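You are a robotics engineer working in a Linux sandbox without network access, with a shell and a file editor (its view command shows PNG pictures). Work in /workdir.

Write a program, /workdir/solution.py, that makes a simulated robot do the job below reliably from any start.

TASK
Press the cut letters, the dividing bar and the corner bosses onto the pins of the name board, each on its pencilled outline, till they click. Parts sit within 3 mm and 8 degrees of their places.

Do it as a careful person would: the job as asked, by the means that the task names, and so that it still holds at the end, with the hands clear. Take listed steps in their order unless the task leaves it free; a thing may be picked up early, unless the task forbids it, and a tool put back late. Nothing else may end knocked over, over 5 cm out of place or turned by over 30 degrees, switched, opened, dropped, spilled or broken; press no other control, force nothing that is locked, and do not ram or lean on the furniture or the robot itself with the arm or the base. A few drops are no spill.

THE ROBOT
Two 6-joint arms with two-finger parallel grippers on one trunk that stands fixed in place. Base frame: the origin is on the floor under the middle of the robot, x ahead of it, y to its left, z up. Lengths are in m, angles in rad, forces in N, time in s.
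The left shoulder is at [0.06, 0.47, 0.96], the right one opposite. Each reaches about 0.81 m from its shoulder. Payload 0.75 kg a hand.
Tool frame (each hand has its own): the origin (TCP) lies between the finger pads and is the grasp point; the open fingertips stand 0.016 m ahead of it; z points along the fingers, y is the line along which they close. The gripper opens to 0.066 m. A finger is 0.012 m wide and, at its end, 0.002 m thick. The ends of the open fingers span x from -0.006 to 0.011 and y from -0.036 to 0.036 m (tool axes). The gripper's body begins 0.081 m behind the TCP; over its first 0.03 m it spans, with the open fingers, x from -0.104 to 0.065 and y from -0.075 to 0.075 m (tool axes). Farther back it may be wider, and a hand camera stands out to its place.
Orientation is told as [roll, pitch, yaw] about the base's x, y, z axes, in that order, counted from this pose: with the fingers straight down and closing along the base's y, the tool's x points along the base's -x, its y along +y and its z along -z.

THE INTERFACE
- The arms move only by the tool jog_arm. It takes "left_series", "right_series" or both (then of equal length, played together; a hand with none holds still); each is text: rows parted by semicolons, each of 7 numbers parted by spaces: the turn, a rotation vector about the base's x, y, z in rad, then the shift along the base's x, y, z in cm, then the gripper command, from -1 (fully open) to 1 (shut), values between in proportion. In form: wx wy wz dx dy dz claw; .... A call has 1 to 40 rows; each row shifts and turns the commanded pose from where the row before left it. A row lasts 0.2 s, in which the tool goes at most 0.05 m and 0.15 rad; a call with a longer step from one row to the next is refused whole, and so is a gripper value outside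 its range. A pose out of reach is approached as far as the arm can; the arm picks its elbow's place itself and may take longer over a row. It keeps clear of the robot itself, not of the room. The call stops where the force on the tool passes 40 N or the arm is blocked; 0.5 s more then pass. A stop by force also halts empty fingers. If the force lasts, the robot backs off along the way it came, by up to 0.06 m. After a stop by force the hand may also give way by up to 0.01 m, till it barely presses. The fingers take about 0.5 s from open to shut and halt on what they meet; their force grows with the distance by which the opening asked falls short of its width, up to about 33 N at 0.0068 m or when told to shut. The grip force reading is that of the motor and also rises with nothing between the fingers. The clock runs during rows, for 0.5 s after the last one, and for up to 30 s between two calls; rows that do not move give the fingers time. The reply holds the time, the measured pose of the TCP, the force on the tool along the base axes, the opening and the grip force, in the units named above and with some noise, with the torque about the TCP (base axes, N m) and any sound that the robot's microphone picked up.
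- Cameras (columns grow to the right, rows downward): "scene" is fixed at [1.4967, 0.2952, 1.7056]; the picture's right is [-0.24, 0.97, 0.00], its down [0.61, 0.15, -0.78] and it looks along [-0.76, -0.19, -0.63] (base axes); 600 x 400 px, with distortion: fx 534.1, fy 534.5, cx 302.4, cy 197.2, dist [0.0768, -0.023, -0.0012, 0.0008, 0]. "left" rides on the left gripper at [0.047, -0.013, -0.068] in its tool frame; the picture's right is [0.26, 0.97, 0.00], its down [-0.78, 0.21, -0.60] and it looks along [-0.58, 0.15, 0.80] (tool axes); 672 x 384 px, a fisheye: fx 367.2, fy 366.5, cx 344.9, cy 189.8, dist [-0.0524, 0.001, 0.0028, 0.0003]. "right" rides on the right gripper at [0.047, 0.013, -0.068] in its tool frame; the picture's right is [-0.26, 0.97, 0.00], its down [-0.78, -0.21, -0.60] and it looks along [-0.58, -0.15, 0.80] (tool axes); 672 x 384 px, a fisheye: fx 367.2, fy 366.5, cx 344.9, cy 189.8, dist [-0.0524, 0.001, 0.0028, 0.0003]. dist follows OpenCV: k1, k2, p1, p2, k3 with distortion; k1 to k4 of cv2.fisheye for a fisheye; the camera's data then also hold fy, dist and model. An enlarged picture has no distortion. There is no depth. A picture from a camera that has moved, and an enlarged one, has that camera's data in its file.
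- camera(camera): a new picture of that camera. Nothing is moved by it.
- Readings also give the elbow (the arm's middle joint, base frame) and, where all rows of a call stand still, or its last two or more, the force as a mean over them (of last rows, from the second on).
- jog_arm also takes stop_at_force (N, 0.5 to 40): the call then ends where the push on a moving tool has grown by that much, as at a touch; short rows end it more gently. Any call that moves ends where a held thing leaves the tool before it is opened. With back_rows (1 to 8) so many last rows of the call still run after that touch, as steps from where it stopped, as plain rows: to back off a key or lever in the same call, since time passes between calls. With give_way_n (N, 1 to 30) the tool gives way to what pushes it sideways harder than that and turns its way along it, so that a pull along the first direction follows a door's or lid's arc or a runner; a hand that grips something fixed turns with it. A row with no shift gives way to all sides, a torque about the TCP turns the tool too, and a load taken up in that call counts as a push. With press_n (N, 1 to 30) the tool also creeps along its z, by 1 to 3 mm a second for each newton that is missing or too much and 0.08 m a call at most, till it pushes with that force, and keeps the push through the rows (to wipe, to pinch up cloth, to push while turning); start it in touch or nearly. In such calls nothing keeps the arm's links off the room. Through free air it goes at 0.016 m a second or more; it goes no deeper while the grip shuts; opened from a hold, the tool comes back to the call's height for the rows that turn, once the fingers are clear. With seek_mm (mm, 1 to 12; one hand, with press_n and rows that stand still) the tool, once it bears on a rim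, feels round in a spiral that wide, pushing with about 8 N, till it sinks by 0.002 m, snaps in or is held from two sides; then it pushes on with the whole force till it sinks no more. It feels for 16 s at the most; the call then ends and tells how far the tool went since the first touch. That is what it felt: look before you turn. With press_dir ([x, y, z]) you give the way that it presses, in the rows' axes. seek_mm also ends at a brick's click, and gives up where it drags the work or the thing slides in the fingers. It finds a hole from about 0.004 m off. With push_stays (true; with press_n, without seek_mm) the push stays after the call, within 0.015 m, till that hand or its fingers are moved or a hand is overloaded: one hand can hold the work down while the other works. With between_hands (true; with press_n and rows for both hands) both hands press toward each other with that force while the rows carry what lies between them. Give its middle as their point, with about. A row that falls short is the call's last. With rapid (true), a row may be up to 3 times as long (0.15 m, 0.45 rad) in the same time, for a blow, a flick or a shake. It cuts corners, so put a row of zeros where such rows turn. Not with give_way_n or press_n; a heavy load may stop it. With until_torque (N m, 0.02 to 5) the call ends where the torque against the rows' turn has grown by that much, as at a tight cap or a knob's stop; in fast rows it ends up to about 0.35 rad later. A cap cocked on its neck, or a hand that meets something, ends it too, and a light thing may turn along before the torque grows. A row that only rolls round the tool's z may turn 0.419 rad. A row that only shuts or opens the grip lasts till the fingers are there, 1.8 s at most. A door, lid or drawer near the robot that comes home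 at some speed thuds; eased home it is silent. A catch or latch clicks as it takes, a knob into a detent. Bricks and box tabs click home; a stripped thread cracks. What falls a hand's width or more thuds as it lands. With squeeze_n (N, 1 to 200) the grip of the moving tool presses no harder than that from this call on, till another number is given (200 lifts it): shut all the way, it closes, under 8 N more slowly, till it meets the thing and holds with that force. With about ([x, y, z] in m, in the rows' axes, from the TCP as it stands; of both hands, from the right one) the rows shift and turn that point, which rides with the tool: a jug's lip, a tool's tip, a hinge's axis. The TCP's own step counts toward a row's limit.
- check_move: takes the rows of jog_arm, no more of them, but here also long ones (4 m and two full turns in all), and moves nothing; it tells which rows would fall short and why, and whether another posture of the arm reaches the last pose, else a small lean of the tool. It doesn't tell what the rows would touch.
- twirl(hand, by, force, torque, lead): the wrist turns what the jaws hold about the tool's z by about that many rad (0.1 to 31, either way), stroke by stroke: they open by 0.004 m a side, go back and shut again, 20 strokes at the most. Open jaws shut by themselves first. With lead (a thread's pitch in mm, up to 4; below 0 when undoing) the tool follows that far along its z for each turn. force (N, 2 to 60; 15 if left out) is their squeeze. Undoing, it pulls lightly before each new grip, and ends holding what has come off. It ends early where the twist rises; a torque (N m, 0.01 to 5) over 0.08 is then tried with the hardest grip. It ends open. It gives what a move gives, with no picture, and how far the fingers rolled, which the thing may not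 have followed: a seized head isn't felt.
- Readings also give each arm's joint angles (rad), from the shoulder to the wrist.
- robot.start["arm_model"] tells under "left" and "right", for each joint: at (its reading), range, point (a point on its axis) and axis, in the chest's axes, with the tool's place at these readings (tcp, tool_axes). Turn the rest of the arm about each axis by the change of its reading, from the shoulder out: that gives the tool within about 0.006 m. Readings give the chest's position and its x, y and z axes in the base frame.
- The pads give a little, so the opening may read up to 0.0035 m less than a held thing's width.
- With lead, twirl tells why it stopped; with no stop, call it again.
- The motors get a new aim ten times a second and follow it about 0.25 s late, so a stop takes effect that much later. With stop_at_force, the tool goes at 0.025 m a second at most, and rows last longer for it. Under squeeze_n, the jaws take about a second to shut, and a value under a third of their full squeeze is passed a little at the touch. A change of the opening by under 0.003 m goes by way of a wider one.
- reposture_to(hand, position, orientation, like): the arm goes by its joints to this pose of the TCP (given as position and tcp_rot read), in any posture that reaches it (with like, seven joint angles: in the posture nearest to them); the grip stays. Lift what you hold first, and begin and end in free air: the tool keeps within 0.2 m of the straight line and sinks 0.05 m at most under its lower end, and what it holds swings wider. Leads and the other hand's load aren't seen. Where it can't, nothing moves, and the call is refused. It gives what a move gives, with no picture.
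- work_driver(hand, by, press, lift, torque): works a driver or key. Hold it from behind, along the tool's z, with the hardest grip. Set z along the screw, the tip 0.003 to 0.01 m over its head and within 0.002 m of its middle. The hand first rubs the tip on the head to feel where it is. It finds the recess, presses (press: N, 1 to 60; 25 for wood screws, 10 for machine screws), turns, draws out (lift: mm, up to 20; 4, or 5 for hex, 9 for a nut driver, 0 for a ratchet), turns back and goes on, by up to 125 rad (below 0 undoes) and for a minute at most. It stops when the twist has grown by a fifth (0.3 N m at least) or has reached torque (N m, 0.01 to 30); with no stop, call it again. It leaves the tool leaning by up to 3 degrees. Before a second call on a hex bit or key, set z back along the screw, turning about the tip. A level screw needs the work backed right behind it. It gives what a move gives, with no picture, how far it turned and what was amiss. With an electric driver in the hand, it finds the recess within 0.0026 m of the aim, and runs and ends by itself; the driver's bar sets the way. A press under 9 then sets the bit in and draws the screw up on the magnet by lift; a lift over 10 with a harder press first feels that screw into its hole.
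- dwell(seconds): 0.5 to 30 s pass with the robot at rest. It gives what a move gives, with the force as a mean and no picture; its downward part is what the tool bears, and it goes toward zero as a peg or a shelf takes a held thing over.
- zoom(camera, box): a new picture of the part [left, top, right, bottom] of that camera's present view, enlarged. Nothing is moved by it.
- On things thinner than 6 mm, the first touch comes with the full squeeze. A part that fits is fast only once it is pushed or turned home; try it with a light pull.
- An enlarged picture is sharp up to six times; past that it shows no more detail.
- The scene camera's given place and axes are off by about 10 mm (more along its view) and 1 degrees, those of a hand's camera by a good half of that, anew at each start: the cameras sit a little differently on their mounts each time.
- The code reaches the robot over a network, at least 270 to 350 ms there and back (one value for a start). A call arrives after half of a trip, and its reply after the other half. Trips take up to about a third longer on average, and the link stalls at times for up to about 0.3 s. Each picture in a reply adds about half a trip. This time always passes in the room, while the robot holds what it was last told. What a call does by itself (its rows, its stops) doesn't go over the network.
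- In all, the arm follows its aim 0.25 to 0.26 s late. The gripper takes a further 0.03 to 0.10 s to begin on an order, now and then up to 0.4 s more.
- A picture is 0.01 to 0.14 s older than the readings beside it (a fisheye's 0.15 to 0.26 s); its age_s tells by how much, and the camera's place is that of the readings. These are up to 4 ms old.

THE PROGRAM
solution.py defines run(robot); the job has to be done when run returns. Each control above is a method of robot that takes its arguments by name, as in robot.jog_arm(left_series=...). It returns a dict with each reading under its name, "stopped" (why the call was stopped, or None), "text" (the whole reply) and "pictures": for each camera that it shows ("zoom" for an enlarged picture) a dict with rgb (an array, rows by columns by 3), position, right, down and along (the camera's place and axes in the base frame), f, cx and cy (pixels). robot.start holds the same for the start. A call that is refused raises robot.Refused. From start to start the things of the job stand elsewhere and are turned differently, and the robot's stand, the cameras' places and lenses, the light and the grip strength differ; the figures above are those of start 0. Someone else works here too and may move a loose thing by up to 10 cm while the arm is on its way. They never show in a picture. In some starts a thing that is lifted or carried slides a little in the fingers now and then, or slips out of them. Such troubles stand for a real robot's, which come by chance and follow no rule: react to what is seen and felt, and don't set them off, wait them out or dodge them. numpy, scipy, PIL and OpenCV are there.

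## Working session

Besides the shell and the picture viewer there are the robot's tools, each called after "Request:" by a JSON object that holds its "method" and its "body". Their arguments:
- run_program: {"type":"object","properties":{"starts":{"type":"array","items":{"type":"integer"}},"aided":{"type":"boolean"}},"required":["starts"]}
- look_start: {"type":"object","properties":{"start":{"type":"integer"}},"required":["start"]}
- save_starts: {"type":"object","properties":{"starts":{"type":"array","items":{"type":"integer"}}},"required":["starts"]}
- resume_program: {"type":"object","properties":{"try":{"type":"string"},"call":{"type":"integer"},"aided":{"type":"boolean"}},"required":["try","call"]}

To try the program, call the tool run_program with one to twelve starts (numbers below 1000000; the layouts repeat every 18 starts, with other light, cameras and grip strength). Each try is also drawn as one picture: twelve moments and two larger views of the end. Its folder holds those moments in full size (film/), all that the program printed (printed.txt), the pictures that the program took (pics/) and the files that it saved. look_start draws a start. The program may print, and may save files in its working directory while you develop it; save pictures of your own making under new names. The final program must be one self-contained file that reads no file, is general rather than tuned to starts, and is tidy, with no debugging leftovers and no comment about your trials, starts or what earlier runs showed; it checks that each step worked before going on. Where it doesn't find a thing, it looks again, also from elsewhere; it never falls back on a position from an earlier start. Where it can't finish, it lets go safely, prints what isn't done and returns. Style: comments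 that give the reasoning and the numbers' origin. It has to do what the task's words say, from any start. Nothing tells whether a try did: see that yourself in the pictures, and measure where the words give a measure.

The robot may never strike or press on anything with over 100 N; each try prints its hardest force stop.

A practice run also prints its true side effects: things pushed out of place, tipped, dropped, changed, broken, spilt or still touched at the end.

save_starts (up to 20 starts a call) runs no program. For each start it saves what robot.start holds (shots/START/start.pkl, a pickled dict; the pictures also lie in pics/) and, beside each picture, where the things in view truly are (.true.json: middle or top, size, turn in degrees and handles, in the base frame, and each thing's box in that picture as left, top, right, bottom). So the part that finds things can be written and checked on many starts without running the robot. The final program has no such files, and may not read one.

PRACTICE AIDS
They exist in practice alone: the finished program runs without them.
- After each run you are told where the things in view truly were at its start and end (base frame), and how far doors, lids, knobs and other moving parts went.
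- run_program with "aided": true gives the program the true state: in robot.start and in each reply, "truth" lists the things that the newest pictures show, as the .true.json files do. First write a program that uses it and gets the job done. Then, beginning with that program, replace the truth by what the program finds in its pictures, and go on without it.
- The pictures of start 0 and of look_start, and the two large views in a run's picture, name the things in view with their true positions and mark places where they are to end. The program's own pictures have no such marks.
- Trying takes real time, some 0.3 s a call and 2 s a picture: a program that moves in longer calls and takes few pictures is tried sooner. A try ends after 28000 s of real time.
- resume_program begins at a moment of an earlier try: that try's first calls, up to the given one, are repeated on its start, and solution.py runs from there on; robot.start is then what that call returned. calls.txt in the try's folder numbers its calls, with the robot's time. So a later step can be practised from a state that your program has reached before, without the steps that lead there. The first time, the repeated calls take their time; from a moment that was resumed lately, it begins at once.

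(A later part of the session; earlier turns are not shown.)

```bash
cd /workdir && cut -c1-200 src/20_shapes.py.in; cat src/30_vision.py
```

```text
# ---------------------------------------------------------------------------------------------
# The drawing of the name board and its parts, measured from enlarged pictures of the pencilled
# outlines and pins, scaled by the board's 320 x 190 mm. The board's frame lies in the middle of its
# top face, x along the writing; a part's frame lies in the middle of its underside.
# ---------------------------------------------------------------------------------------------

BOARD_HALF = np.array([160, 95]) * MM
BOARD_THICKNESS = 12 * MM
PART_HEIGHT = 12 * MM
PIN_HEIGHT, PIN_RADIUS = 9.5 * MM, 1.5 * MM

# Pin holes in mm; outlines in tenths of a mm, the outer one anticlockwise, inner ones clockwise.
@LETTERS@
# Which shape belongs where on the board (mm).
LAYOUT = [('aa', -81.4, 39.1), ('na', -17.3, 47.0), ('o', 34.5, 36.6), ('da', 85.9, 47.0),
          ('ni', -101.0, -47.5), ('la', -41.1, -54.9), ('ya', 38.3, -47.1), ('o', 109.3, -57.4),
          ('bar', 0, 0),
          ('boss', -146, 80), ('boss', 146, 80), ('boss', -146, -80), ('boss', 146, -80)]

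# Kinds of edge, by what lies on their two sides.
PENCIL, BOARD_RIM, RED, BLUE, BRASS, FINGER, CREASE, BRASS_RIM = range(8)


def ellipse(a, b, count=72):
    angles = np.arange(count) * 2 * np.pi / count
    return np.c_[a * np.cos(angles), b * np.sin(angles)]


def trace(loops, spacing=MM):
    """Evenly spaced points on closed loops, and the tangents there, at height zero."""
    rows = []
    for loop in loops:
        loop = np.vstack([loop, loop[:1]])
        length = np.r_[0, np.cumsum(np.linalg.norm(np.diff(loop, axis=0), axis=1))]
        at = np.linspace(0, length[-1], max(8, round(length[-1] / spacing)), endpoint=False)
        here, ahead, behind = (
            np.column_stack([np.interp((at + d) % length[-1], length, loop[:, 0]),
                             np.interp((at + d) % length[-1], length, loop[:, 1]), 0 * at])
            for d in (0, spacing / 3, -spacing / 3))
        rows.append(np.c_[here, unit(ahead - behind)])
    return np.vstack(rows)


def of_kind(rows, kind, height=0.0):
    return np.c_[rows[:, :2], rows[:, 2] + height, rows[:, 3:6], np.full(len(rows), kind)]


def silhouette(corners, eye, kind):
    """The outline of the convex body with these corners, as seen from the eye."""
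    ahead = unit(corners.mean(0) - eye)
    side = unit(np.cross(ahead, (0.6, 0.8, 0.01)))
    rays = (corners - eye) @ np.column_stack([side, np.cross(ahead, side), ahead])
    hull = corners[cv2.convexHull(np.float32(rays[:, :2] / rays[:, 2:] * 1e3), clockwise=True,
                                  returnPoints=False)[:, 0]]
    sides = np.roll(hull, -1, 0) - hull
    across = sides - np.outer(sides @ ahead, ahead)
    length = np.r_[0, np.cumsum(np.linalg.norm(across, axis=1) + 1e-9)]
    at = np.arange(0.3 * MM, length[-1], 0.7 * MM)
    index = np.searchsorted(length, at) - 1
    share = (at - length[index]) / np.diff(length)[index]
    return of_kind(np.c_[hull[index] + sides[index] * share[:, None], unit(sides[index])], kind)


class Shape:
    """A flat part with upright walls. `turns` are the turns that leave it as it is."""
    CELL = 0.25 * MM
    height = PART_HEIGHT

    def __init__(self, name, loops, holes, kind, turns=(0.0,)):
        self.name, self.loops, self.kind, self.turns = name, loops, kind, turns
        self.holes = np.c_[np.array(holes) * MM, np.zeros(len(holes))]
        self.outline = trace(loops)
        self.hole_rims = trace([hole[:2] + ellipse(1.7 * MM, -1.7 * MM) for hole in self.holes])
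        self.corners = np.vstack([self.outline[:, :3], self.outline[:, :3] + self.height * UP])
        self.radius = np.linalg.norm(loops[0], axis=1).max()
        self.lever = max(np.linalg.norm(self.holes, axis=1).max(), 3 * MM)
        self.half = np.abs(loops[0]).max(0) + 25 * MM
        solid = np.zeros(np.int32(2 * self.half / self.CELL)[::-1], np.uint8)
        cv2.fillPoly(solid, [np.int32((loop + self.half) / self.CELL * 16) for loop in loops],
                     1, shift=4)
        self.distances = (ndimage.distance_transform_edt(1 - solid)
                          - ndimage.distance_transform_edt(solid)) * self.CELL

    def distance(self, points):
        """Distance from the outline in plan, below zero inside; about 25 mm at the most."""
        cell = np.int32((points[..., :2] + self.half) / self.CELL + 0.5)
        rows, columns = self.distances.shape
        return self.distances[np.clip(cell[..., 1], 0, rows - 1),
                              np.clip(cell[..., 0], 0, columns - 1)]

    def hides(self, points, eye, margin=0.7 * MM):
        """Which of the points lie behind the part, seen from the eye (all in the part's frame)."""
        hidden = np.zeros(len(points), bool)
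        for height in np.linspace(0, self.height, 7):
            share = (height - points[:, 2]) / (eye[2] - points[:, 2])
            crossing = points + (eye - points) * share[:, None]
            hidden |= (share > 1e-3) & (self.distance(crossing) < margin)
        return hidden

    def edges(self, eye):
        """Walls that face the eye end at their foot and show a crease on top; others end on top."""
        points, tangents = self.outline[:, :3], self.outline[:, 3:]
        rays = unit(eye - points)
        facing = (np.cross(tangents, UP) * rays).sum(1)
        foot = self.outline[facing > 0]
        foot = foot[~self.hides(foot[:, :3], eye, -0.3 * MM)]
        return np.vstack([of_kind(self.outline[facing <= 0], self.kind, self.height),
                          of_kind(foot, self.kind),
                          of_kind(self.outline[facing > 0.1], CREASE, self.height),
                          of_kind(self.hole_rims, CREASE, self.height)])

    def model(self, pose):
        return self.edges(inverse(pose)[:3, 3])


class Boss(Shape):
    """A brass cylinder with a domed top and a blind hole below."""
    height = 17 * MM
    PROFILE = np.array([(9.35, 0), (9.35, 10), (9.0, 12.1), (7.9, 13.9), (6.2, 15.4), (3.6, 16.5),
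                        (0.5, 17)]) * MM

    def __init__(self):
        super().__init__('boss', [ellipse(9.5 * MM, 9.5 * MM)], [(0, 0)], BRASS,
                         np.arange(0, 360, 5) * DEG)
        self.corners = np.vstack([np.c_[ellipse(r, r, 48), np.full(48, z)]
                                  for r, z in self.PROFILE])

    def edges(self, eye):
        return silhouette(self.corners, eye, BRASS)


def make_shapes():
    shapes = {}
    for name, letter in LETTERS.items():
        loops = [np.array([pair.split(',') for pair in loop.split()], float) * 0.1 * MM
                 for loop in letter['loops']]
        shapes[name] = Shape(name, loops, letter['holes'], RED)
    ring = [ellipse(18.55 * MM, 16.45 * MM), ellipse(7.9 * MM, -7 * MM)]
    shapes['o'] = Shape('o', ring, [(-13.26, 0), (13.26, 0)], RED, (0.0, np.pi))
    corner = ellipse(5 * MM, 5 * MM, 32)        # the bar is 190 x 12 mm with rounded corners
    bar = np.vstack([corner[np.arange(8 * k, 8 * k + 9) % 32] + np.array([x, y]) * MM
                     for k, (x, y) in enumerate([(90, 1), (-90, 1), (-90, -1), (90, -1)])])
    shapes['bar'] = Shape('bar', [bar], [(-80, 0), (80, 0)], BLUE, (0.0, np.pi))
    shapes['boss'] = Boss()
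    return shapes


SHAPES = make_shapes()
BAR, BOSS = SHAPES['bar'], SHAPES['boss']
PLACES = [(SHAPES[name], level(x * MM, y * MM)) for name, x, y in LAYOUT]
PINS = np.vstack([carry(home, shape.holes) for shape, home in PLACES])
BOARD_CORNERS = BOARD_HALF * [(-1, -1), (1, -1), (1, 1), (-1, 1)]


def moved(edges, pose):
    return np.c_[carry(pose, edges[:, :3]), edges[:, 3:6] @ pose[:3, :3].T, edges[:, 6]]


BOARD_EDGES = np.vstack([of_kind(trace([BOARD_CORNERS], 1.5 * MM), BOARD_RIM)]
                        + [moved(of_kind(shape.outline, PENCIL), home) for shape, home in PLACES])


class Part:
    """A piece of some shape at a pose: in the room, or on the board where it is seated."""

    def __init__(self, shape, pose):
        self.shape, self.pose = shape, pose

    def outlines(self):
        return [carry(self.pose, np.c_[loop, np.zeros(len(loop))]) for loop in self.shape.loops]


def over_board(board, point):
    return (np.abs(carry(inverse(board), point)[:2]) < BOARD_HALF).all()


def board_model(seated, in_front=()):
    """The board's edges with parts seated on it; parts in front (camera's frame) hide some."""
    def model(pose):
        eye = inverse(pose)[:3, 3]
        edges = [BOARD_EDGES] + [moved(part.shape.model(pose @ part.pose), part.pose) for part in seated]
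        owner = np.repeat(np.arange(-1, len(seated)), [len(rows) for rows in edges])
        edges = np.vstack(edges)
        keep = np.ones(len(edges), bool)
        for index, part in enumerate([*seated, *in_front]):
            back = inverse(part.pose) @ (np.eye(4) if index < len(seated) else pose)
            keep &= (owner == index) | ~part.shape.hides(carry(back, edges[:, :3]), carry(back, eye))
        return edges[keep]
    return model


# ---------------------------------------------------------------------------------------------
# Seeing: the edges that a model should show are looked for in a picture, and its pose is fitted.
# ---------------------------------------------------------------------------------------------

class Picture:
    """An enlarged picture, which is a plain pinhole view."""

    def __init__(self, data):
        self.rgb = np.float32(data['rgb'])
        self.f, self.centre = data['f'], np.array([data['cx'], data['cy']])
        self.told = camera_pose(data)
        self.blind = np.zeros(self.rgb.shape[:2], np.uint8)

    def project(self, points):
        """Pixels of points given in the camera's frame."""
        return points[..., :2] / np.maximum(points[..., 2:], 1e-3) * self.f + self.centre

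    def colours(self, pixels):
        """Colours at an (n, m, 2) array of pixels; NaN outside the picture."""
        return cv2.remap(self.rgb, np.float32(np.clip(pixels, -9, 9999)), None, cv2.INTER_LINEAR,
                         borderMode=cv2.BORDER_CONSTANT, borderValue=(np.nan,) * 3)

    def holds(self, pixels, border=3):
        size = np.array(self.rgb.shape[1::-1])
        column, row = np.moveaxis(np.int32(np.clip(pixels, 0, size - 1)), -1, 0)
        return ((pixels >= border) & (pixels < size - border)).all(-1) & (self.blind[row, column] == 0)

    def cover(self, corners):
        """Leave out what lies behind the convex body with these corners (camera's frame)."""
        hull = cv2.convexHull(np.int32(np.clip(self.project(corners), -5000, 5000)))
        cv2.fillConvexPoly(self.blind, hull, 1)


def enlarge(robot, camera, middle, half):
    """The zoom tool's reply for a window of the undistorted view, in units of the focal length."""
    lens = robot.start['pictures'][camera]
    height, width = lens['rgb'].shape[:2]
    corners = np.array(middle) + np.outer((-1, 1), (half, half * (1 if camera != 'scene' else 2 / 3)))
    radius, k = np.linalg.norm(corners, axis=1, keepdims=True) + 1e-9, lens['dist']
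    bent = np.arctan(radius) if lens['model'] == 'fisheye' else radius
    pixels = (corners / radius * bent * (1 + k[0] * bent ** 2 + k[1] * bent ** 4) * lens['f']
              + (lens['cx'], lens['cy']))
    box = np.clip(pixels, [(0, 0), (20, 20)], [(width - 20, height - 20), (width, height)])
    return robot.zoom(camera=camera, box=[int(round(value)) for value in box.ravel()])


def camera_pose(data):
    u, _, v = np.linalg.svd(np.column_stack([data['right'], data['down'], data['along']]))
    return frame(u @ v, data['position'])


# Colour measures that don't depend on brightness. Typical values of redness: letter 0.5, letter
# in glare 0 to 0.3, table 0.04, board -0.05. Of brassiness: boss 0.6, table 0.2, board 0.06.
def redness(c):
    return (c[..., 0] - 2 * c[..., 1] + c[..., 2]) / (c.sum(-1) + 30)


def blueness(c):
    return (c[..., 2] - c[..., 0]) / (c.sum(-1) + 30)


def brassiness(c):
    return (c[..., 1] - c[..., 2]) / (c[..., 1] + c[..., 2] + 20)


def paleness(c):
    return c.min(-1) / (c.max(-1) + 15)


def plausibility(kind, inner, outer):
    """How well the colours on the two sides of an edge suit its kind (0 to 1)."""
    bright_in, bright_out = inner.mean(-1), outer.mean(-1)
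    if kind == PENCIL:
        return (ramp(np.minimum(paleness(inner), paleness(outer)), 0.5, 0.65)
                * ramp(np.minimum(bright_in, bright_out), 65, 90))
    if kind == BOARD_RIM:
        return (ramp(paleness(inner), 0.5, 0.65) * ramp(bright_in - bright_out, 5, 25)
                * ramp(paleness(inner) - paleness(outer), 0.02, 0.12))
    if kind == BRASS:
        return ramp(brassiness(inner) - brassiness(outer), 0.03, 0.15)
    if kind == BRASS_RIM:
        return ramp(brassiness(inner), 0.15, 0.3) * ramp(brassiness(inner) - brassiness(outer), 0, 0.1)
    if kind == FINGER:
        return ramp(bright_out - bright_in, 8, 30) * ramp(-inner.max(-1), -150, -110)
    glare = ramp(inner.min(-1), 130, 180) * ramp(inner[..., 2] - outer[..., 2], 10, 40)
    if kind == RED:
        return np.maximum(ramp(redness(inner) - redness(outer), 0.02, 0.1), 0.6 * glare)
    if kind == BLUE:
        return np.maximum(ramp(blueness(inner) - blueness(outer), 0.03, 0.12), 0.6 * glare)
    # CREASE: a top face meets its own wall or a hole, both darker and of the part's colour.
    return (ramp(bright_in - bright_out, 2, 10)
            * ramp(np.maximum(redness(outer), blueness(outer)), 0.08, 0.2))


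def edge_candidates(picture, pixels, normals, kinds, step):
    """The four likeliest edges along each normal: their offsets (pixels) and weights."""
    ticks = np.arange(-30, 31)
    colours = picture.colours(pixels[:, None] + (normals * step[:, None])[:, None] * ticks[:, None])
    inside = ndimage.minimum_filter1d(np.isfinite(colours[..., 0]), 11, axis=1)
    colours = np.nan_to_num(colours)
    light = ndimage.gaussian_filter1d(colours.mean(-1), 4, axis=1) + 25
    slope = ndimage.gaussian_filter1d(colours, 1.8, axis=1, order=1) * 4.5
    grey = slope.mean(-1, keepdims=True)
    # Shadows change brightness only, so a change of hue counts for more.
    strength = np.sqrt(0.5 * grey[..., 0] ** 2 + ((slope - grey) ** 2).sum(-1)) / light
    line, brass = kinds == PENCIL, kinds == BRASS
    strength[line] = ndimage.gaussian_filter1d(colours[line].mean(-1), 2, axis=1,
                                               order=2) * 40 / light[line]
    strength[brass] = ndimage.gaussian_filter1d(-brassiness(colours[brass]), 1.8, axis=1,
                                                order=1) * 7
    before, after = np.roll(strength, 1, 1), np.roll(strength, -1, 1)
    weight = ((strength > before) & (strength >= after) & inside) * ramp(strength, 0.05, 0.25)
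    weight[:, :5] = weight[:, -5:] = 0
    for kind in np.unique(kinds):
        rows, gap = kinds == kind, 5 if kind == PENCIL else 4
        weight[rows] *= plausibility(kind, np.roll(colours[rows], gap, 1),
                                     np.roll(colours[rows], -gap, 1))
    offset = ticks + (after - before) / (2 * np.maximum(2 * strength - before - after, 1e-6))
    best = np.argsort(-weight, axis=1)[:, :4]
    return (np.take_along_axis(offset, best, 1) * step[:, None],
            np.take_along_axis(weight, best, 1))


class Fit:
    """A model's pose in a camera's frame, its covariance, and the edges (mm) that bear it out."""

    def __init__(self, pose, cov, found, expected):
        self.pose, self.cov, self.found = pose, cov, found
        self.share = found / max(expected, 1)


def fit(picture, model, guess, prior, windows=(2, 1, 0.5, 0.25), start=None, stride=1):
    """Fit the pose of a model, near a guess whose covariance is `prior`.

    model(pose) gives the edges in view as rows of point, tangent and kind. Each edge point is
    drawn to the picture's edges within a window (mm) that narrows from pass to pass, so clutter
    first averages out and is then left out.
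    """
    pose = guess if start is None else start
    stiffness = np.linalg.inv(prior)
    information, found, expected = stiffness, 0.0, 0
    for window in windows:
        edges = model(pose)[::stride]
        if window > 0.6:
            edges = edges[edges[:, 6] != CREASE]
        if window < 0.6:    # brass mirrors its surroundings at the rim: its colour ends 0.5 mm inside
            edges = np.c_[edges[:, :6], np.where(edges[:, 6] == BRASS, BRASS_RIM, edges[:, 6])]
        seen = carry(pose, edges[:, :3])
        keep = picture.holds(picture.project(seen)) & (seen[:, 2] > 0.02)
        edges, seen = edges[keep], seen[keep]
        if len(edges) < 6:
            return Fit(pose, prior, 0.0, 0)
        pixels, scale = picture.project(seen), picture.f / seen[:, 2]
        along = unit(picture.project(carry(pose, edges[:, :3] + 1e-4 * edges[:, 3:6])) - pixels)
        normals = np.c_[-along[:, 1], along[:, 0]]
        push = np.c_[normals, -(normals * seen[:, :2]).sum(1) / seen[:, 2]] * scale[:, None]
        push = push @ pose[:3, :3]
        jacobian = np.c_[np.cross(edges[:, :3], push), push]
        sigma = np.maximum(window * MM * scale, 0.7)
        step = np.maximum(np.maximum(sigma / 9, 0.5), 0.11 * MM * scale * (edges[:, 6] == PENCIL))
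        offsets, weights = edge_candidates(picture, pixels, normals, edges[:, 6], step)
        away, change = change_between(guess, pose), np.zeros(6)
        for _ in range(5):
            near = weights * np.exp(
                -0.5 * ((offsets - (jacobian @ change)[:, None]) / sigma[:, None]) ** 2)
            mass = near.sum(1) + 1e-9
            # Neighbouring points err alike, so each counts as if it were a whole window off.
            trust = mass / (mass + 0.2) / sigma ** 2 * stride
            information = jacobian.T @ (jacobian * trust[:, None]) + stiffness
            change = np.linalg.solve(information, jacobian.T @ (
                trust * (near * offsets).sum(1) / mass) - stiffness @ away)
        pose = pose @ nudge(change)
        found, expected = np.minimum(mass, 1).sum() * stride, len(edges) * stride
    return Fit(pose, np.linalg.inv(information), found, expected)


def search(picture, model, guess, prior, radius, pitch, turns=(0.0,), windows=(1.5, 1, 0.5, 0.25), start=None):
    """Like fit, but tried from a grid of shifts (and turns) in the model's own plane."""
    ticks = np.arange(-round(radius / pitch), round(radius / pitch) + 1) * pitch
    middle = guess if start is None else start
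    starts = [middle @ level(x, y, 0, turn) for x in ticks for y in ticks for turn in turns
              if np.hypot(x, y) <= radius + pitch / 2]
    edges = model(guess)
    stride = max(1, len(edges) // 150)
    rough = [fit(picture, lambda _: edges, guess, prior, (pitch / MM / 2, 1.2), pose, stride)
             for pose in starts]
    rough.sort(key=lambda result: -result.found)
    fine = [fit(picture, model, guess, prior, windows, result.pose) for result in rough[:4]]
    return max(fine, key=lambda result: result.found)
```

```bash
cd /workdir && cat src/35_finding.py
```

```text
# ---------------------------------------------------------------------------------------------
# Finding things whose place isn't known yet.
# ---------------------------------------------------------------------------------------------

TILE = np.array([0.165, 0.11])      # half a window of the scene camera, in focal lengths
TILE_F = 1750                       # the focal length (pixels) that such a window comes with


def straighten(data, f, low, high):
    """The window low..high (in focal lengths) of a scene picture, as a pinhole view."""
    lens = np.array([[data['f'], 0, data['cx']], [0, data.get('fy', data['f']), data['cy']], [0, 0, 1]])
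    view = np.array([[f, 0, -low[0] * f], [0, f, -low[1] * f], [0, 0, 1]])
    columns, rows = cv2.initUndistortRectifyMap(lens, np.array(data.get('dist', [0.0] * 5)), None, view,
                                                tuple(np.int32((high - low) * f)), cv2.CV_32FC1)
    height, width = data['rgb'].shape[:2]
    margin = np.minimum(np.minimum(columns, width - 1 - columns), np.minimum(rows, height - 1 - rows))
    rgb = cv2.remap(data['rgb'], columns, rows, cv2.INTER_LINEAR)
    picture = Picture({**data, 'rgb': rgb, 'f': f, 'cx': view[0, 2], 'cy': view[1, 2]})
    picture.blind = np.uint8(margin < 1)
    return picture, margin


def field_of(data):
    centre = np.array([data['cx'], data['cy']])
    return -centre / data['f'], (data['rgb'].shape[1::-1] - centre) / data['f']


def stitch(plain, tiles, low, high):
    """One sharp picture from enlarged ones; each is exposed anew, so it is matched to the plain one."""
    picture, _ = straighten(plain, TILE_F, low, high)
    total, weights = 0.01 * picture.rgb, np.full(picture.blind.shape + (1,), 0.01, np.float32)
    for tile in tiles:
        part, margin = straighten(tile, TILE_F, low, high)
        fair = (margin > 1) & (picture.blind == 0) & (np.maximum(part.rgb, picture.rgb).max(-1) < 235)
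        if fair.sum() > 100:
            weight = np.float32(ramp(margin, 1, 25))[..., None]
            total += weight * part.rgb * (picture.rgb[fair].mean(0) / part.rgb[fair].mean(0))
            weights += weight
    picture.rgb = total / weights
    return picture


def sharp_scene(robot, plain, spots):
    """A sharp picture of that part of the scene camera's view which shows these points."""
    rays = carry(inverse(camera_pose(plain)), spots)
    rays = np.clip(rays[:, :2] / rays[:, 2:], *field_of(plain))
    low, high = rays.min(0), rays.max(0)
    middles = []
    for start, end, half in zip(low, high, TILE):
        count = int(np.ceil((end - start) / (1.85 * half) + 1e-6))
        middles.append(np.interp(np.arange(count) + 0.5, (0, count), (start, end)))
    tiles = [enlarge(robot, 'scene', middle, TILE[0])['pictures']['zoom']
             for middle in itertools.product(*middles)
             if (np.abs(rays - middle) < 0.93 * TILE).all(1).any()]
    return stitch(plain, tiles, low - 0.01, high + 0.01)


def onto_plane(picture, camera, pixels, height):
    rays = np.c_[(pixels - picture.centre) / picture.f, np.ones(len(pixels))] @ camera[:3, :3].T
    return camera[:3, 3] + rays * (height - camera[2, 3]) / np.minimum(rays[:, 2:], -1e-3)


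def board_guesses(picture, camera):
    """Poses of pale oblongs with the board's proportions, the likeliest first.

    Thrown onto any level plane, the board keeps its proportions; its length then gives its height.
    """
    rgb, guesses = cv2.GaussianBlur(picture.rgb, (0, 0), 0.8), []
    for pale, bright in itertools.product((0.55, 0.65, 0.75), (100, 140)):
        mask = cv2.morphologyEx(np.uint8((paleness(rgb) > pale) & (rgb.mean(-1) > bright)),
                                cv2.MORPH_OPEN, np.ones((3, 3), np.uint8))
        for contour in cv2.findContours(mask, cv2.RETR_EXTERNAL, cv2.CHAIN_APPROX_SIMPLE)[0]:
            if cv2.contourArea(contour) < (0.08 * picture.f) ** 2:
                continue
            hull = onto_plane(picture, camera, cv2.convexHull(contour)[:, 0], camera[2, 3] - 1)
            middle, (a, b), angle = cv2.minAreaRect(np.float32(hull[:, :2]))
            length, width = max(a, b), min(a, b)
            flaw = (1 - cv2.contourArea(np.float32(hull[:, :2])) / (a * b)
                    + abs(width / length - BOARD_HALF[1] / BOARD_HALF[0]))
            centre = camera[:3, 3] + np.r_[middle - camera[:2, 3], -1] * 2 * BOARD_HALF[0] / length
            reach = min(np.linalg.norm(centre - shoulder) for shoulder in SHOULDER.values())
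            if flaw < 0.2 and reach < 0.9 and centre[0] > 0.2:
                guesses.append((flaw, level(*centre, (angle + 90 * (b > a)) * DEG)))
    return [pose for _, pose in sorted(guesses, key=lambda guess: guess[0])]


def find_board(picture, camera, guesses, seated=()):
    """The board's pose in the camera's frame, or None. The pencil lines tell its two ends apart."""
    fits = [fit(picture, board_model(seated), inverse(camera) @ guess @ level(0, 0, 0, turn),
                spread([1.5 * DEG, 1.5 * DEG, 2 * DEG], 30 * MM), (8, 4, 2, 1, 0.5))
            for guess in guesses for turn in (0, np.pi)]
    best = max(fits, key=lambda result: result.found, default=None)
    return best.pose if best and best.share > 0.55 else None


class TopView:
    """A picture thrown onto a level plane of the bench; rows run along x and columns along y."""
    CELL = 1.5 * MM

    def __init__(self, picture, camera, height):
        self.points = grid_points(self.CELL, height)
        seen = carry(inverse(camera), self.points)
        pixels = picture.project(seen)
        self.valid = picture.holds(pixels) & (seen[..., 2] > 0.02)
        self.rgb = np.nan_to_num(picture.colours(pixels))

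    def blur(self, values, size):
        return cv2.GaussianBlur(np.float32(values), (0, 0), size / self.CELL)

    def features(self, kind):
        """Where parts of this colour may lie, the direction of the edges there, and the colour.

        Glare can turn a top face white, so whiter patches count too where they are as thin as a part.
        """
        hue = redness(self.rgb) if kind == RED else blueness(self.rgb) + 0.1
        white = ndimage.grey_closing(self.rgb.min(-1), 3)
        glare = ramp(white / (ndimage.grey_opening(white, int(20 * MM / self.CELL)) + 10), 1.1, 1.6)
        coloured = np.maximum(ramp(hue, 0.12, 0.25), 0.8 * glare * (white > 70)) * self.valid
        solid = ndimage.binary_opening(coloured > 0.5)
        near = ndimage.binary_dilation(solid, iterations=int(14 * MM / self.CELL))
        along_x, along_y = (ndimage.gaussian_filter(self.rgb, (0.7, 0.7, 0), order=order)
                            for order in ((1, 0, 0), (0, 1, 0)))
        energy = (along_x ** 2 + along_y ** 2).sum(-1) + (0.05 * self.rgb.mean(-1) + 3) ** 2
        edge = near * ndimage.binary_erosion(self.valid, iterations=2) / energy
        patches = [box for box in ndimage.find_objects(ndimage.label(near)[0])
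                   if solid[box].sum() * self.CELL ** 2 > (8 * MM) ** 2]
        return patches, self.blur(np.dstack([(along_x ** 2 - along_y ** 2).sum(-1) * edge,
                                             2 * (along_x * along_y).sum(-1) * edge,
                                             coloured - 0.5 * self.valid]), MM)

    def peaks(self, scores, turns, count):
        """Rows of x, y, yaw and score at the highest local maxima."""
        top = (scores == ndimage.maximum_filter(scores, int(14 * MM / self.CELL))) & (scores > 0)
        rows = np.c_[self.points[top][:, :2], turns[top], scores[top]]
        return rows[np.argsort(-rows[:, 3])[:count]]


def stencil(shape, turn):
    """Weights for the three features of a top view, for a part turned like this."""
    reach = int(shape.radius / TopView.CELL) + 2
    weights = np.zeros((2 * reach + 1, 2 * reach + 1, 3), np.float32)
    outline = moved(of_kind(shape.outline, shape.kind), level(0, 0, 0, turn))
    doubled = 2 * np.arctan2(outline[:, 4], outline[:, 3])
    row, column = np.int32(np.round(outline[:, :2] / TopView.CELL) + reach).T
    np.add.at(weights, (row, column), -np.c_[np.cos(doubled), np.sin(doubled), 0 * doubled] / len(row))
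    grid = (np.moveaxis(np.indices(weights.shape[:2]), 0, -1) - reach) * TopView.CELL
    inside = shape.distance(grid @ about(2, turn)[:2, :2]) < 0
    weights[..., 2] = 0.5 * inside / inside.sum()
    return weights


def outline_guesses(view, patches, features, shape, count):
    """Likely places of a flat part; a clear match scores about 1."""
    turns = np.arange(0, 2 * np.pi / len(shape.turns), 3.5 * MM / shape.radius)
    stencils = [stencil(shape, turn) for turn in turns]
    reach = len(stencils[0]) // 2
    features = np.pad(features, ((reach, reach), (reach, reach), (0, 0)))
    best, best_turn = np.zeros(view.valid.shape), np.zeros(view.valid.shape)
    for rows, columns in patches:
        patch = features[rows.start:rows.stop + 2 * reach, columns.start:columns.stop + 2 * reach]
        scores = np.array([cv2.matchTemplate(patch, one, cv2.TM_CCORR) for one in stencils])
        best[rows, columns], best_turn[rows, columns] = scores.max(0), turns[scores.argmax(0)]
    return view.peaks(best, best_turn, count)


def boss_guesses(view, count):
    """Spots of a boss's size that are brassier than all around them; a clear one scores about 1."""
    brass = np.where(view.valid, brassiness(view.rgb) - 0.5 * np.maximum(redness(view.rgb), 0), 0)
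    middle, fine = view.blur(brass, 4 * MM), view.blur(brass, 2.5 * MM)
    around = np.sort([np.roll(fine, np.int32(shift / view.CELL), (0, 1))
                      for shift in ellipse(22 * MM, 22 * MM, 12)], axis=0)
    return view.peaks(3 * (middle - around[-3]) * view.valid, 0 * middle, count)


def overlap(part, other):
    """Whether two parts would stand in each other."""
    points = carry(inverse(other.pose) @ part.pose, part.shape.outline[:, :3])
    return (np.linalg.norm(part.pose[:2, 3] - other.pose[:2, 3]) < 15 * MM
            or (other.shape.distance(points) < -MM).mean() > 0.05)


def find_parts(picture, camera, board, wanted, known):
    """Parts of the wanted shapes, besides the known ones. The best matches get their places first."""
    for part in known:
        picture.cover(carry(inverse(camera) @ part.pose, part.shape.corners))
    table, eye = board[2, 3] - BOARD_THICKNESS, camera[:3, 3]
    tops = TopView(picture, camera, table + PART_HEIGHT)
    features = {kind: tops.features(kind) for kind in {shape.kind for shape in wanted} - {BRASS}}
    candidates = []
    for shape in dict.fromkeys(wanted):
        count = wanted.count(shape) + 5
        if shape is BOSS:
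            guesses = boss_guesses(TopView(picture, camera, table + 4 * MM), count)
        else:
            guesses = outline_guesses(tops, *features[shape.kind], shape, count)
        for x, y, yaw, score in guesses:
            # One that lies on the board is higher up the line of sight; a letter may rest on pins.
            foot = np.array([x, y, table])
            raised = foot + (eye - foot) * (BOARD_THICKNESS + 3 * MM * (shape is not BOSS)) / (eye[2] - table)
            on_board = over_board(board, raised)
            result = fit(picture, shape.model, inverse(camera) @ level(*(raised if on_board else foot), yaw),
                         lying_spread(shape, on_board, 20 * DEG),
                         (5, 3, 2, 1, 0.6, 0.6) if shape is BOSS else (2, 1, 0.6, 0.6))
            candidates.append((score + result.share, Part(shape, camera @ result.pose)))
    found, wanted = [], list(wanted)
    for score, part in sorted(candidates, key=lambda candidate: -candidate[0]):
        if score > 1.1 and part.shape in wanted and not any(overlap(part, other)
                                                            for other in found + known):
            found.append(part)
            wanted.remove(part.shape)
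    return found


def lying_spread(shape, on_board, turn):
    """How far a part may lie from a guess. A boss looks the same however it is turned."""
    if shape is BOSS:
        return spread(0.1 * DEG, [8 * MM, 8 * MM, 0.5 * MM])
    tilt, height = (6 * DEG, 5 * MM) if on_board else (1.5 * DEG, MM)
    return spread([tilt, tilt, turn], [8 * MM, 8 * MM, height])
```

```bash
cd /workdir && for s in 21 28; do echo "#### $s"; grep -E "=====|!!|HEARD|FINAL|threaded|slid" runs/016_start$s/trace.txt | cut -c1-170; done | head -150; ls runs/016_start21 | head -20
```

```text
#### 21
  108  carry_out ===== left o cost 0.1 place 2 from [319.06 540.74 741.45] to [34.5 36.6  0. ] lean 30 real 200
  190     threaded True
  193     HEARD snap STOP None
  195     slid [0. 0. 0.]
  200     FINAL [ 1.7  -0.62 -0.01  0.13  0.42 -1.4 ]
  200  carry_out ===== left la cost 0.1 place 5 from [325.73 413.28 741.96] to [-41.1 -54.9   0. ] lean 30 real 346
  252     threaded True
  254     HEARD snap STOP None
  256     slid [0. 0. 0.]
  261     FINAL [-0.71  0.24 -0.1  -0.12 -0.1  -0.34]
  261  carry_out ===== right o cost 0.1 place 7 from [ 425.7  -132.29  741.5 ] to [109.3 -57.4   0. ] lean 30 real 474
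  354     threaded True
  355     HEARD snap STOP None
  357     slid [0. 0. 0.]
  362     FINAL [-1.25  0.32  0.14 -0.08 -0.27 -0.86]
  362  carry_out ===== left ya cost 1.4 place 6 from [416.09 539.52 741.68] to [ 38.3 -47.1   0. ] lean 30 real 678
  444     threaded True
  447     HEARD snap STOP None
  449     slid [0. 0. 0.]
  454     FINAL [ 0.07 -0.1   0.4   0.    0.09 -0.03]
  454  carry_out ===== right aa cost 6.0 place None from [ 315.49 -120.8   741.67] to [322.46 -99.24 -12.  ] lean 30 real 840
  505  carry_out ===== left aa cost 0.7 place 0 from [ 299.14 -135.15  742.21] to [-81.4  39.1   0. ] lean 30 real 918
  564     threaded True
  568     HEARD snap STOP None
  570     slid [0. 0. 0.]
  575     FINAL [-0.22  0.05 -0.46  0.07 -0.02 -0.09]
  575  carry_out ===== left na cost 5.4 place 1 from [489.97 457.02 742.3 ] to [-17.3  47.    0. ] lean 10 real 1023
  646     threaded True
  648     HEARD snap STOP None
  650     slid [0. 0. 0.]
  655     FINAL [-0.12 -0.66  0.25  0.05 -0.09  0.29]
  655  carry_out ===== right da cost 5.1 place 3 from [ 334.53 -273.35  742.04] to [85.9 47.   0. ] lean 35 real 1128
  755     threaded True
  758     HEARD snap STOP None
  760     slid [0. 0. 0.]
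  765     FINAL [ 0.15  0.73  0.05 -0.11  0.06  0.12]
  765  carry_out ===== left ni cost 2.6 place 4 from [424.76 -35.01 741.93] to [-101.   -47.5    0. ] lean 30 real 1252
  858     threaded True
  862     HEARD snap STOP None
  864     slid [0. 0. 0.]
  869     FINAL [ 0.75  0.94  0.49 -0.09  0.2  -0.18]
  869  carry_out ===== right bar cost 5.1 place None from [ 398.34 -186.52  742.35] to [338.63 -83.09 -12.  ] lean 30 real 1379
  914  carry_out ===== left bar cost 0.1 place 8 from [ 315.16 -149.44  742.11] to [0. 0. 0.] lean 30 real 1420
 1087     threaded False
 1166     threaded False
 1168   !! carry_out the bar did not go onto its pins
 1205  carry_out ===== left bar cost 0.1 place 8 from [ 320.96 -153.87  740.94] to [0. 0. 0.] lean 30 real 1804
 1340     threaded False
 1460     threaded False
 1461   !! carry_out the bar did not go onto its pins
 1470    !! carry_to the left arm is badly placed for the next move
 1487  carry_out ===== left bar cost 0.1 place 8 from [ 312.24 -120.85  741.02] to [0. 0. 0.] lean 30 real 2095
 1670     threaded False
 1765     threaded False
 1770   !! carry_out the bar did not go onto its pins
 1806  carry_out ===== left bar cost 0.1 place 8 from [ 316.28 -126.61  741.03] to [0. 0. 0.] lean 30 real 2438
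 1938     threaded False
 2009     threaded False
 2013   !! carry_out the bar did not go onto its pins
 2050  carry_out ===== left bar cost 0.1 place 8 from [ 321.27 -130.31  741.04] to [0. 0. 0.] lean 30 real 2678
 2196     threaded False
 2272     threaded False
 2274   !! carry_out the bar did not go onto its pins
 2310  carry_out ===== left bar cost 0.1 place 8 from [ 327.23 -136.04  741.1 ] to [0. 0. 0.] lean 30 real 2933
 2385     threaded False
 2461     threaded False
 2463   !! carry_out the bar did not go onto its pins
 2499  carry_out ===== left boss cost 0.1 place 9 from [390.63 414.77 742.04] to [-146.   80.    0.] lean 30 real 3136
 2593     threaded True
 2597     HEARD snap STOP None
 2599     slid [0. 0. 0.]
 2604     FINAL [-0.04 -0.01 -0.08  0.06 -0.07 -0.2 ]
 2604  carry_out ===== left boss cost 0.1 place 10 from [486.79 380.2  742.02] to [146.  80.   0.] lean 30 real 3282
 2687     threaded True
 2690     HEARD snap STOP None
 2692     slid [0. 0. 0.]
 2696     FINAL [-0.16 -0.12  0.16 -0.06 -0.34 -0.81]
 2696  carry_out ===== right boss cost 0.1 place 12 from [ 528.78 -264.52  742.08] to [146. -80.   0.] lean 30 real 3410
 2726    !! take the fingers did not get down beside the boss
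 2726   !! carry_out the fingers did not get down beside the boss
 2736  carry_out ===== right boss cost 0.1 place 12 from [ 528.83 -264.52  742.15] to [146. -80.   0.] lean 30 real 3470
 2787     !! line_up the right arm fell short
 2787    !! thread_on the right arm fell short
 2787   !! carry_out the right arm fell short
 2816  carry_out ===== right boss cost 0.1 place 12 from [ 530.14 -264.11  742.13] to [146. -80.   0.] lean 30 real 3563
 2868     !! line_up the right arm fell short
 2868    !! thread_on the right arm fell short
 2868   !! carry_out the right arm fell short
 2896  carry_out ===== right boss cost 0.1 place 12 from [ 531.14 -263.24  742.04] to [146. -80.   0.] lean 30 real 3673
 2946     !! line_up the right arm fell short
 2946    !! thread_on the right arm fell short
 2946   !! carry_out the right arm fell short
 2975  carry_out ===== right boss cost 0.1 place 12 from [ 530.86 -264.61  741.99] to [146. -80.   0.] lean 30 real 3783
 3027     !! line_up the right arm fell short
 3027    !! thread_on the right arm fell short
 3027   !! carry_out the right arm fell short
 3056  carry_out ===== right boss cost 0.1 place 12 from [ 532.47 -263.21  742.  ] to [146. -80.   0.] lean 30 real 3927
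 3107     !! line_up the right arm fell short
 3107    !! thread_on the right arm fell short
 3107   !! carry_out the right arm fell short
#### 28
  110  carry_out ===== right aa cost 5.9 place None from [ 532.6  -306.83  743.35] to [266.98 -53.09 -12.  ] lean 30 real 211
  181  carry_out ===== left o cost 0.1 place 7 from [399.05 430.35 742.3 ] to [109.3 -57.4   0. ] lean 30 real 299
  263     threaded True
  264     HEARD snap STOP None
  267     slid [0. 0. 0.]
  271     FINAL [ 0.71 -1.82  0.36  0.32  0.05 -0.81]
  271  carry_out ===== left la cost 0.5 place 5 from [615.39 332.48 743.04] to [-41.1 -54.9   0. ] lean 30 real 479
  293      HEARD None STOP stopped in row 11 (left hand): the held thing left the tool; the commanded pose is now the measured one
  293    !! carry_to the left arm stopped: stopped in row 11 (left hand): the held thing left the tool; the commanded pose is now the measured one
  293   !! carry_out the left arm stopped: stopped in row 11 (left hand): the held thing left the tool; the commanded pose is now the measured one
  304  carry_out ===== left aa cost 0.6 place 0 from [373.52 -91.3  742.05] to [-81.4  39.1   0. ] lean 24 real 570
  357    !! carry_to the aa has left the fingers
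  357   !! carry_out the aa has left the fingers
  372  carry_out ===== left aa cost 0.7 place 0 from [358.5  -88.17 742.13] to [-81.4  39.1   0. ] lean 24 real 691
  467     threaded True
  469     HEARD snap STOP None
  472     slid [0. 0. 0.]
  476     FINAL [ 0.41  0.17  0.41 -0.03  0.03  0.24]
  476  carry_out ===== left da cost 1.0 place 3 from [477.64 -52.25 741.87] to [85.9 47.   0. ] lean 30 real 850
  539     threaded True
  542     HEARD snap STOP None
  544     slid [0. 0. 0.]
  549     FINAL [-0.49 -0.05 -0.02 -0.02 -0.02  0.2 ]
  549  carry_out ===== left na cost 2.0 place 1 from [517.05 563.64 742.61] to [-17.3  47.    0. ] lean 10 real 979
  602     threaded True
  605     HEARD snap STOP None
  607     slid [0. 0. 0.]
  612     FINAL [-0.3   0.04 -0.35  0.03 -0.04 -0.06]
  612  carry_out ===== left la cost 1.8 place 5 from [555.75 289.78 743.92] to [-41.1 -54.9   0. ] lean 30 real 1057
  691     threaded True
  693     HEARD snap STOP None
  696     slid [0. 0. 0.]
  700     FINAL [-0.22  0.57 -0.03 -0.05 -0.05  0.12]
  700  carry_out ===== right o cost 5.1 place None from [ 461.21 -127.6   741.97] to [268.66 -76.33 -12.  ] lean 30 real 1165
  756  carry_out ===== left o cost 0.1 place 2 from [345.18 -90.01 742.32] to [34.5 36.6  0. ] lean 30 real 1213
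  823     threaded True
  826     HEARD snap STOP None
  828     slid [0. 0. 0.]
  832     FINAL [ 1.11 -0.43  0.72  0.06  0.26 -0.82]
  832  carry_out ===== left ya cost 5.8 place None from [576.13 407.91 742.04] to [-242.45  -27.12  -12.  ] lean 10 real 1298
  873  carry_out ===== left ya cost 0.5 place 6 from [422.87 420.29 742.36] to [ 38.3 -47.1   0. ] lean 30 real 1338
  887    !! carry_to the left arm has no smooth way to carry the ya
  887   !! carry_out the left arm has no smooth way to carry the ya
  912  carry_out ===== left ya cost 0.5 place 6 from [429.48 419.13 741.4 ] to [ 38.3 -47.1   0. ] lean 24 real 1400
  948    !! carry_to the left arm has no smooth way to carry the ya
  948   !! carry_out the left arm has no smooth way to carry the ya
  971  carry_out ===== left ya cost 0.5 place 6 from [430.48 420.21 741.38] to [ 38.3 -47.1   0. ] lean 24 real 1473
 1011    !! carry_to the left arm has no smooth way to carry the ya
D.pkl
calls.txt
film
film.png
pics
printed.txt
solution.py
trace.txt
```

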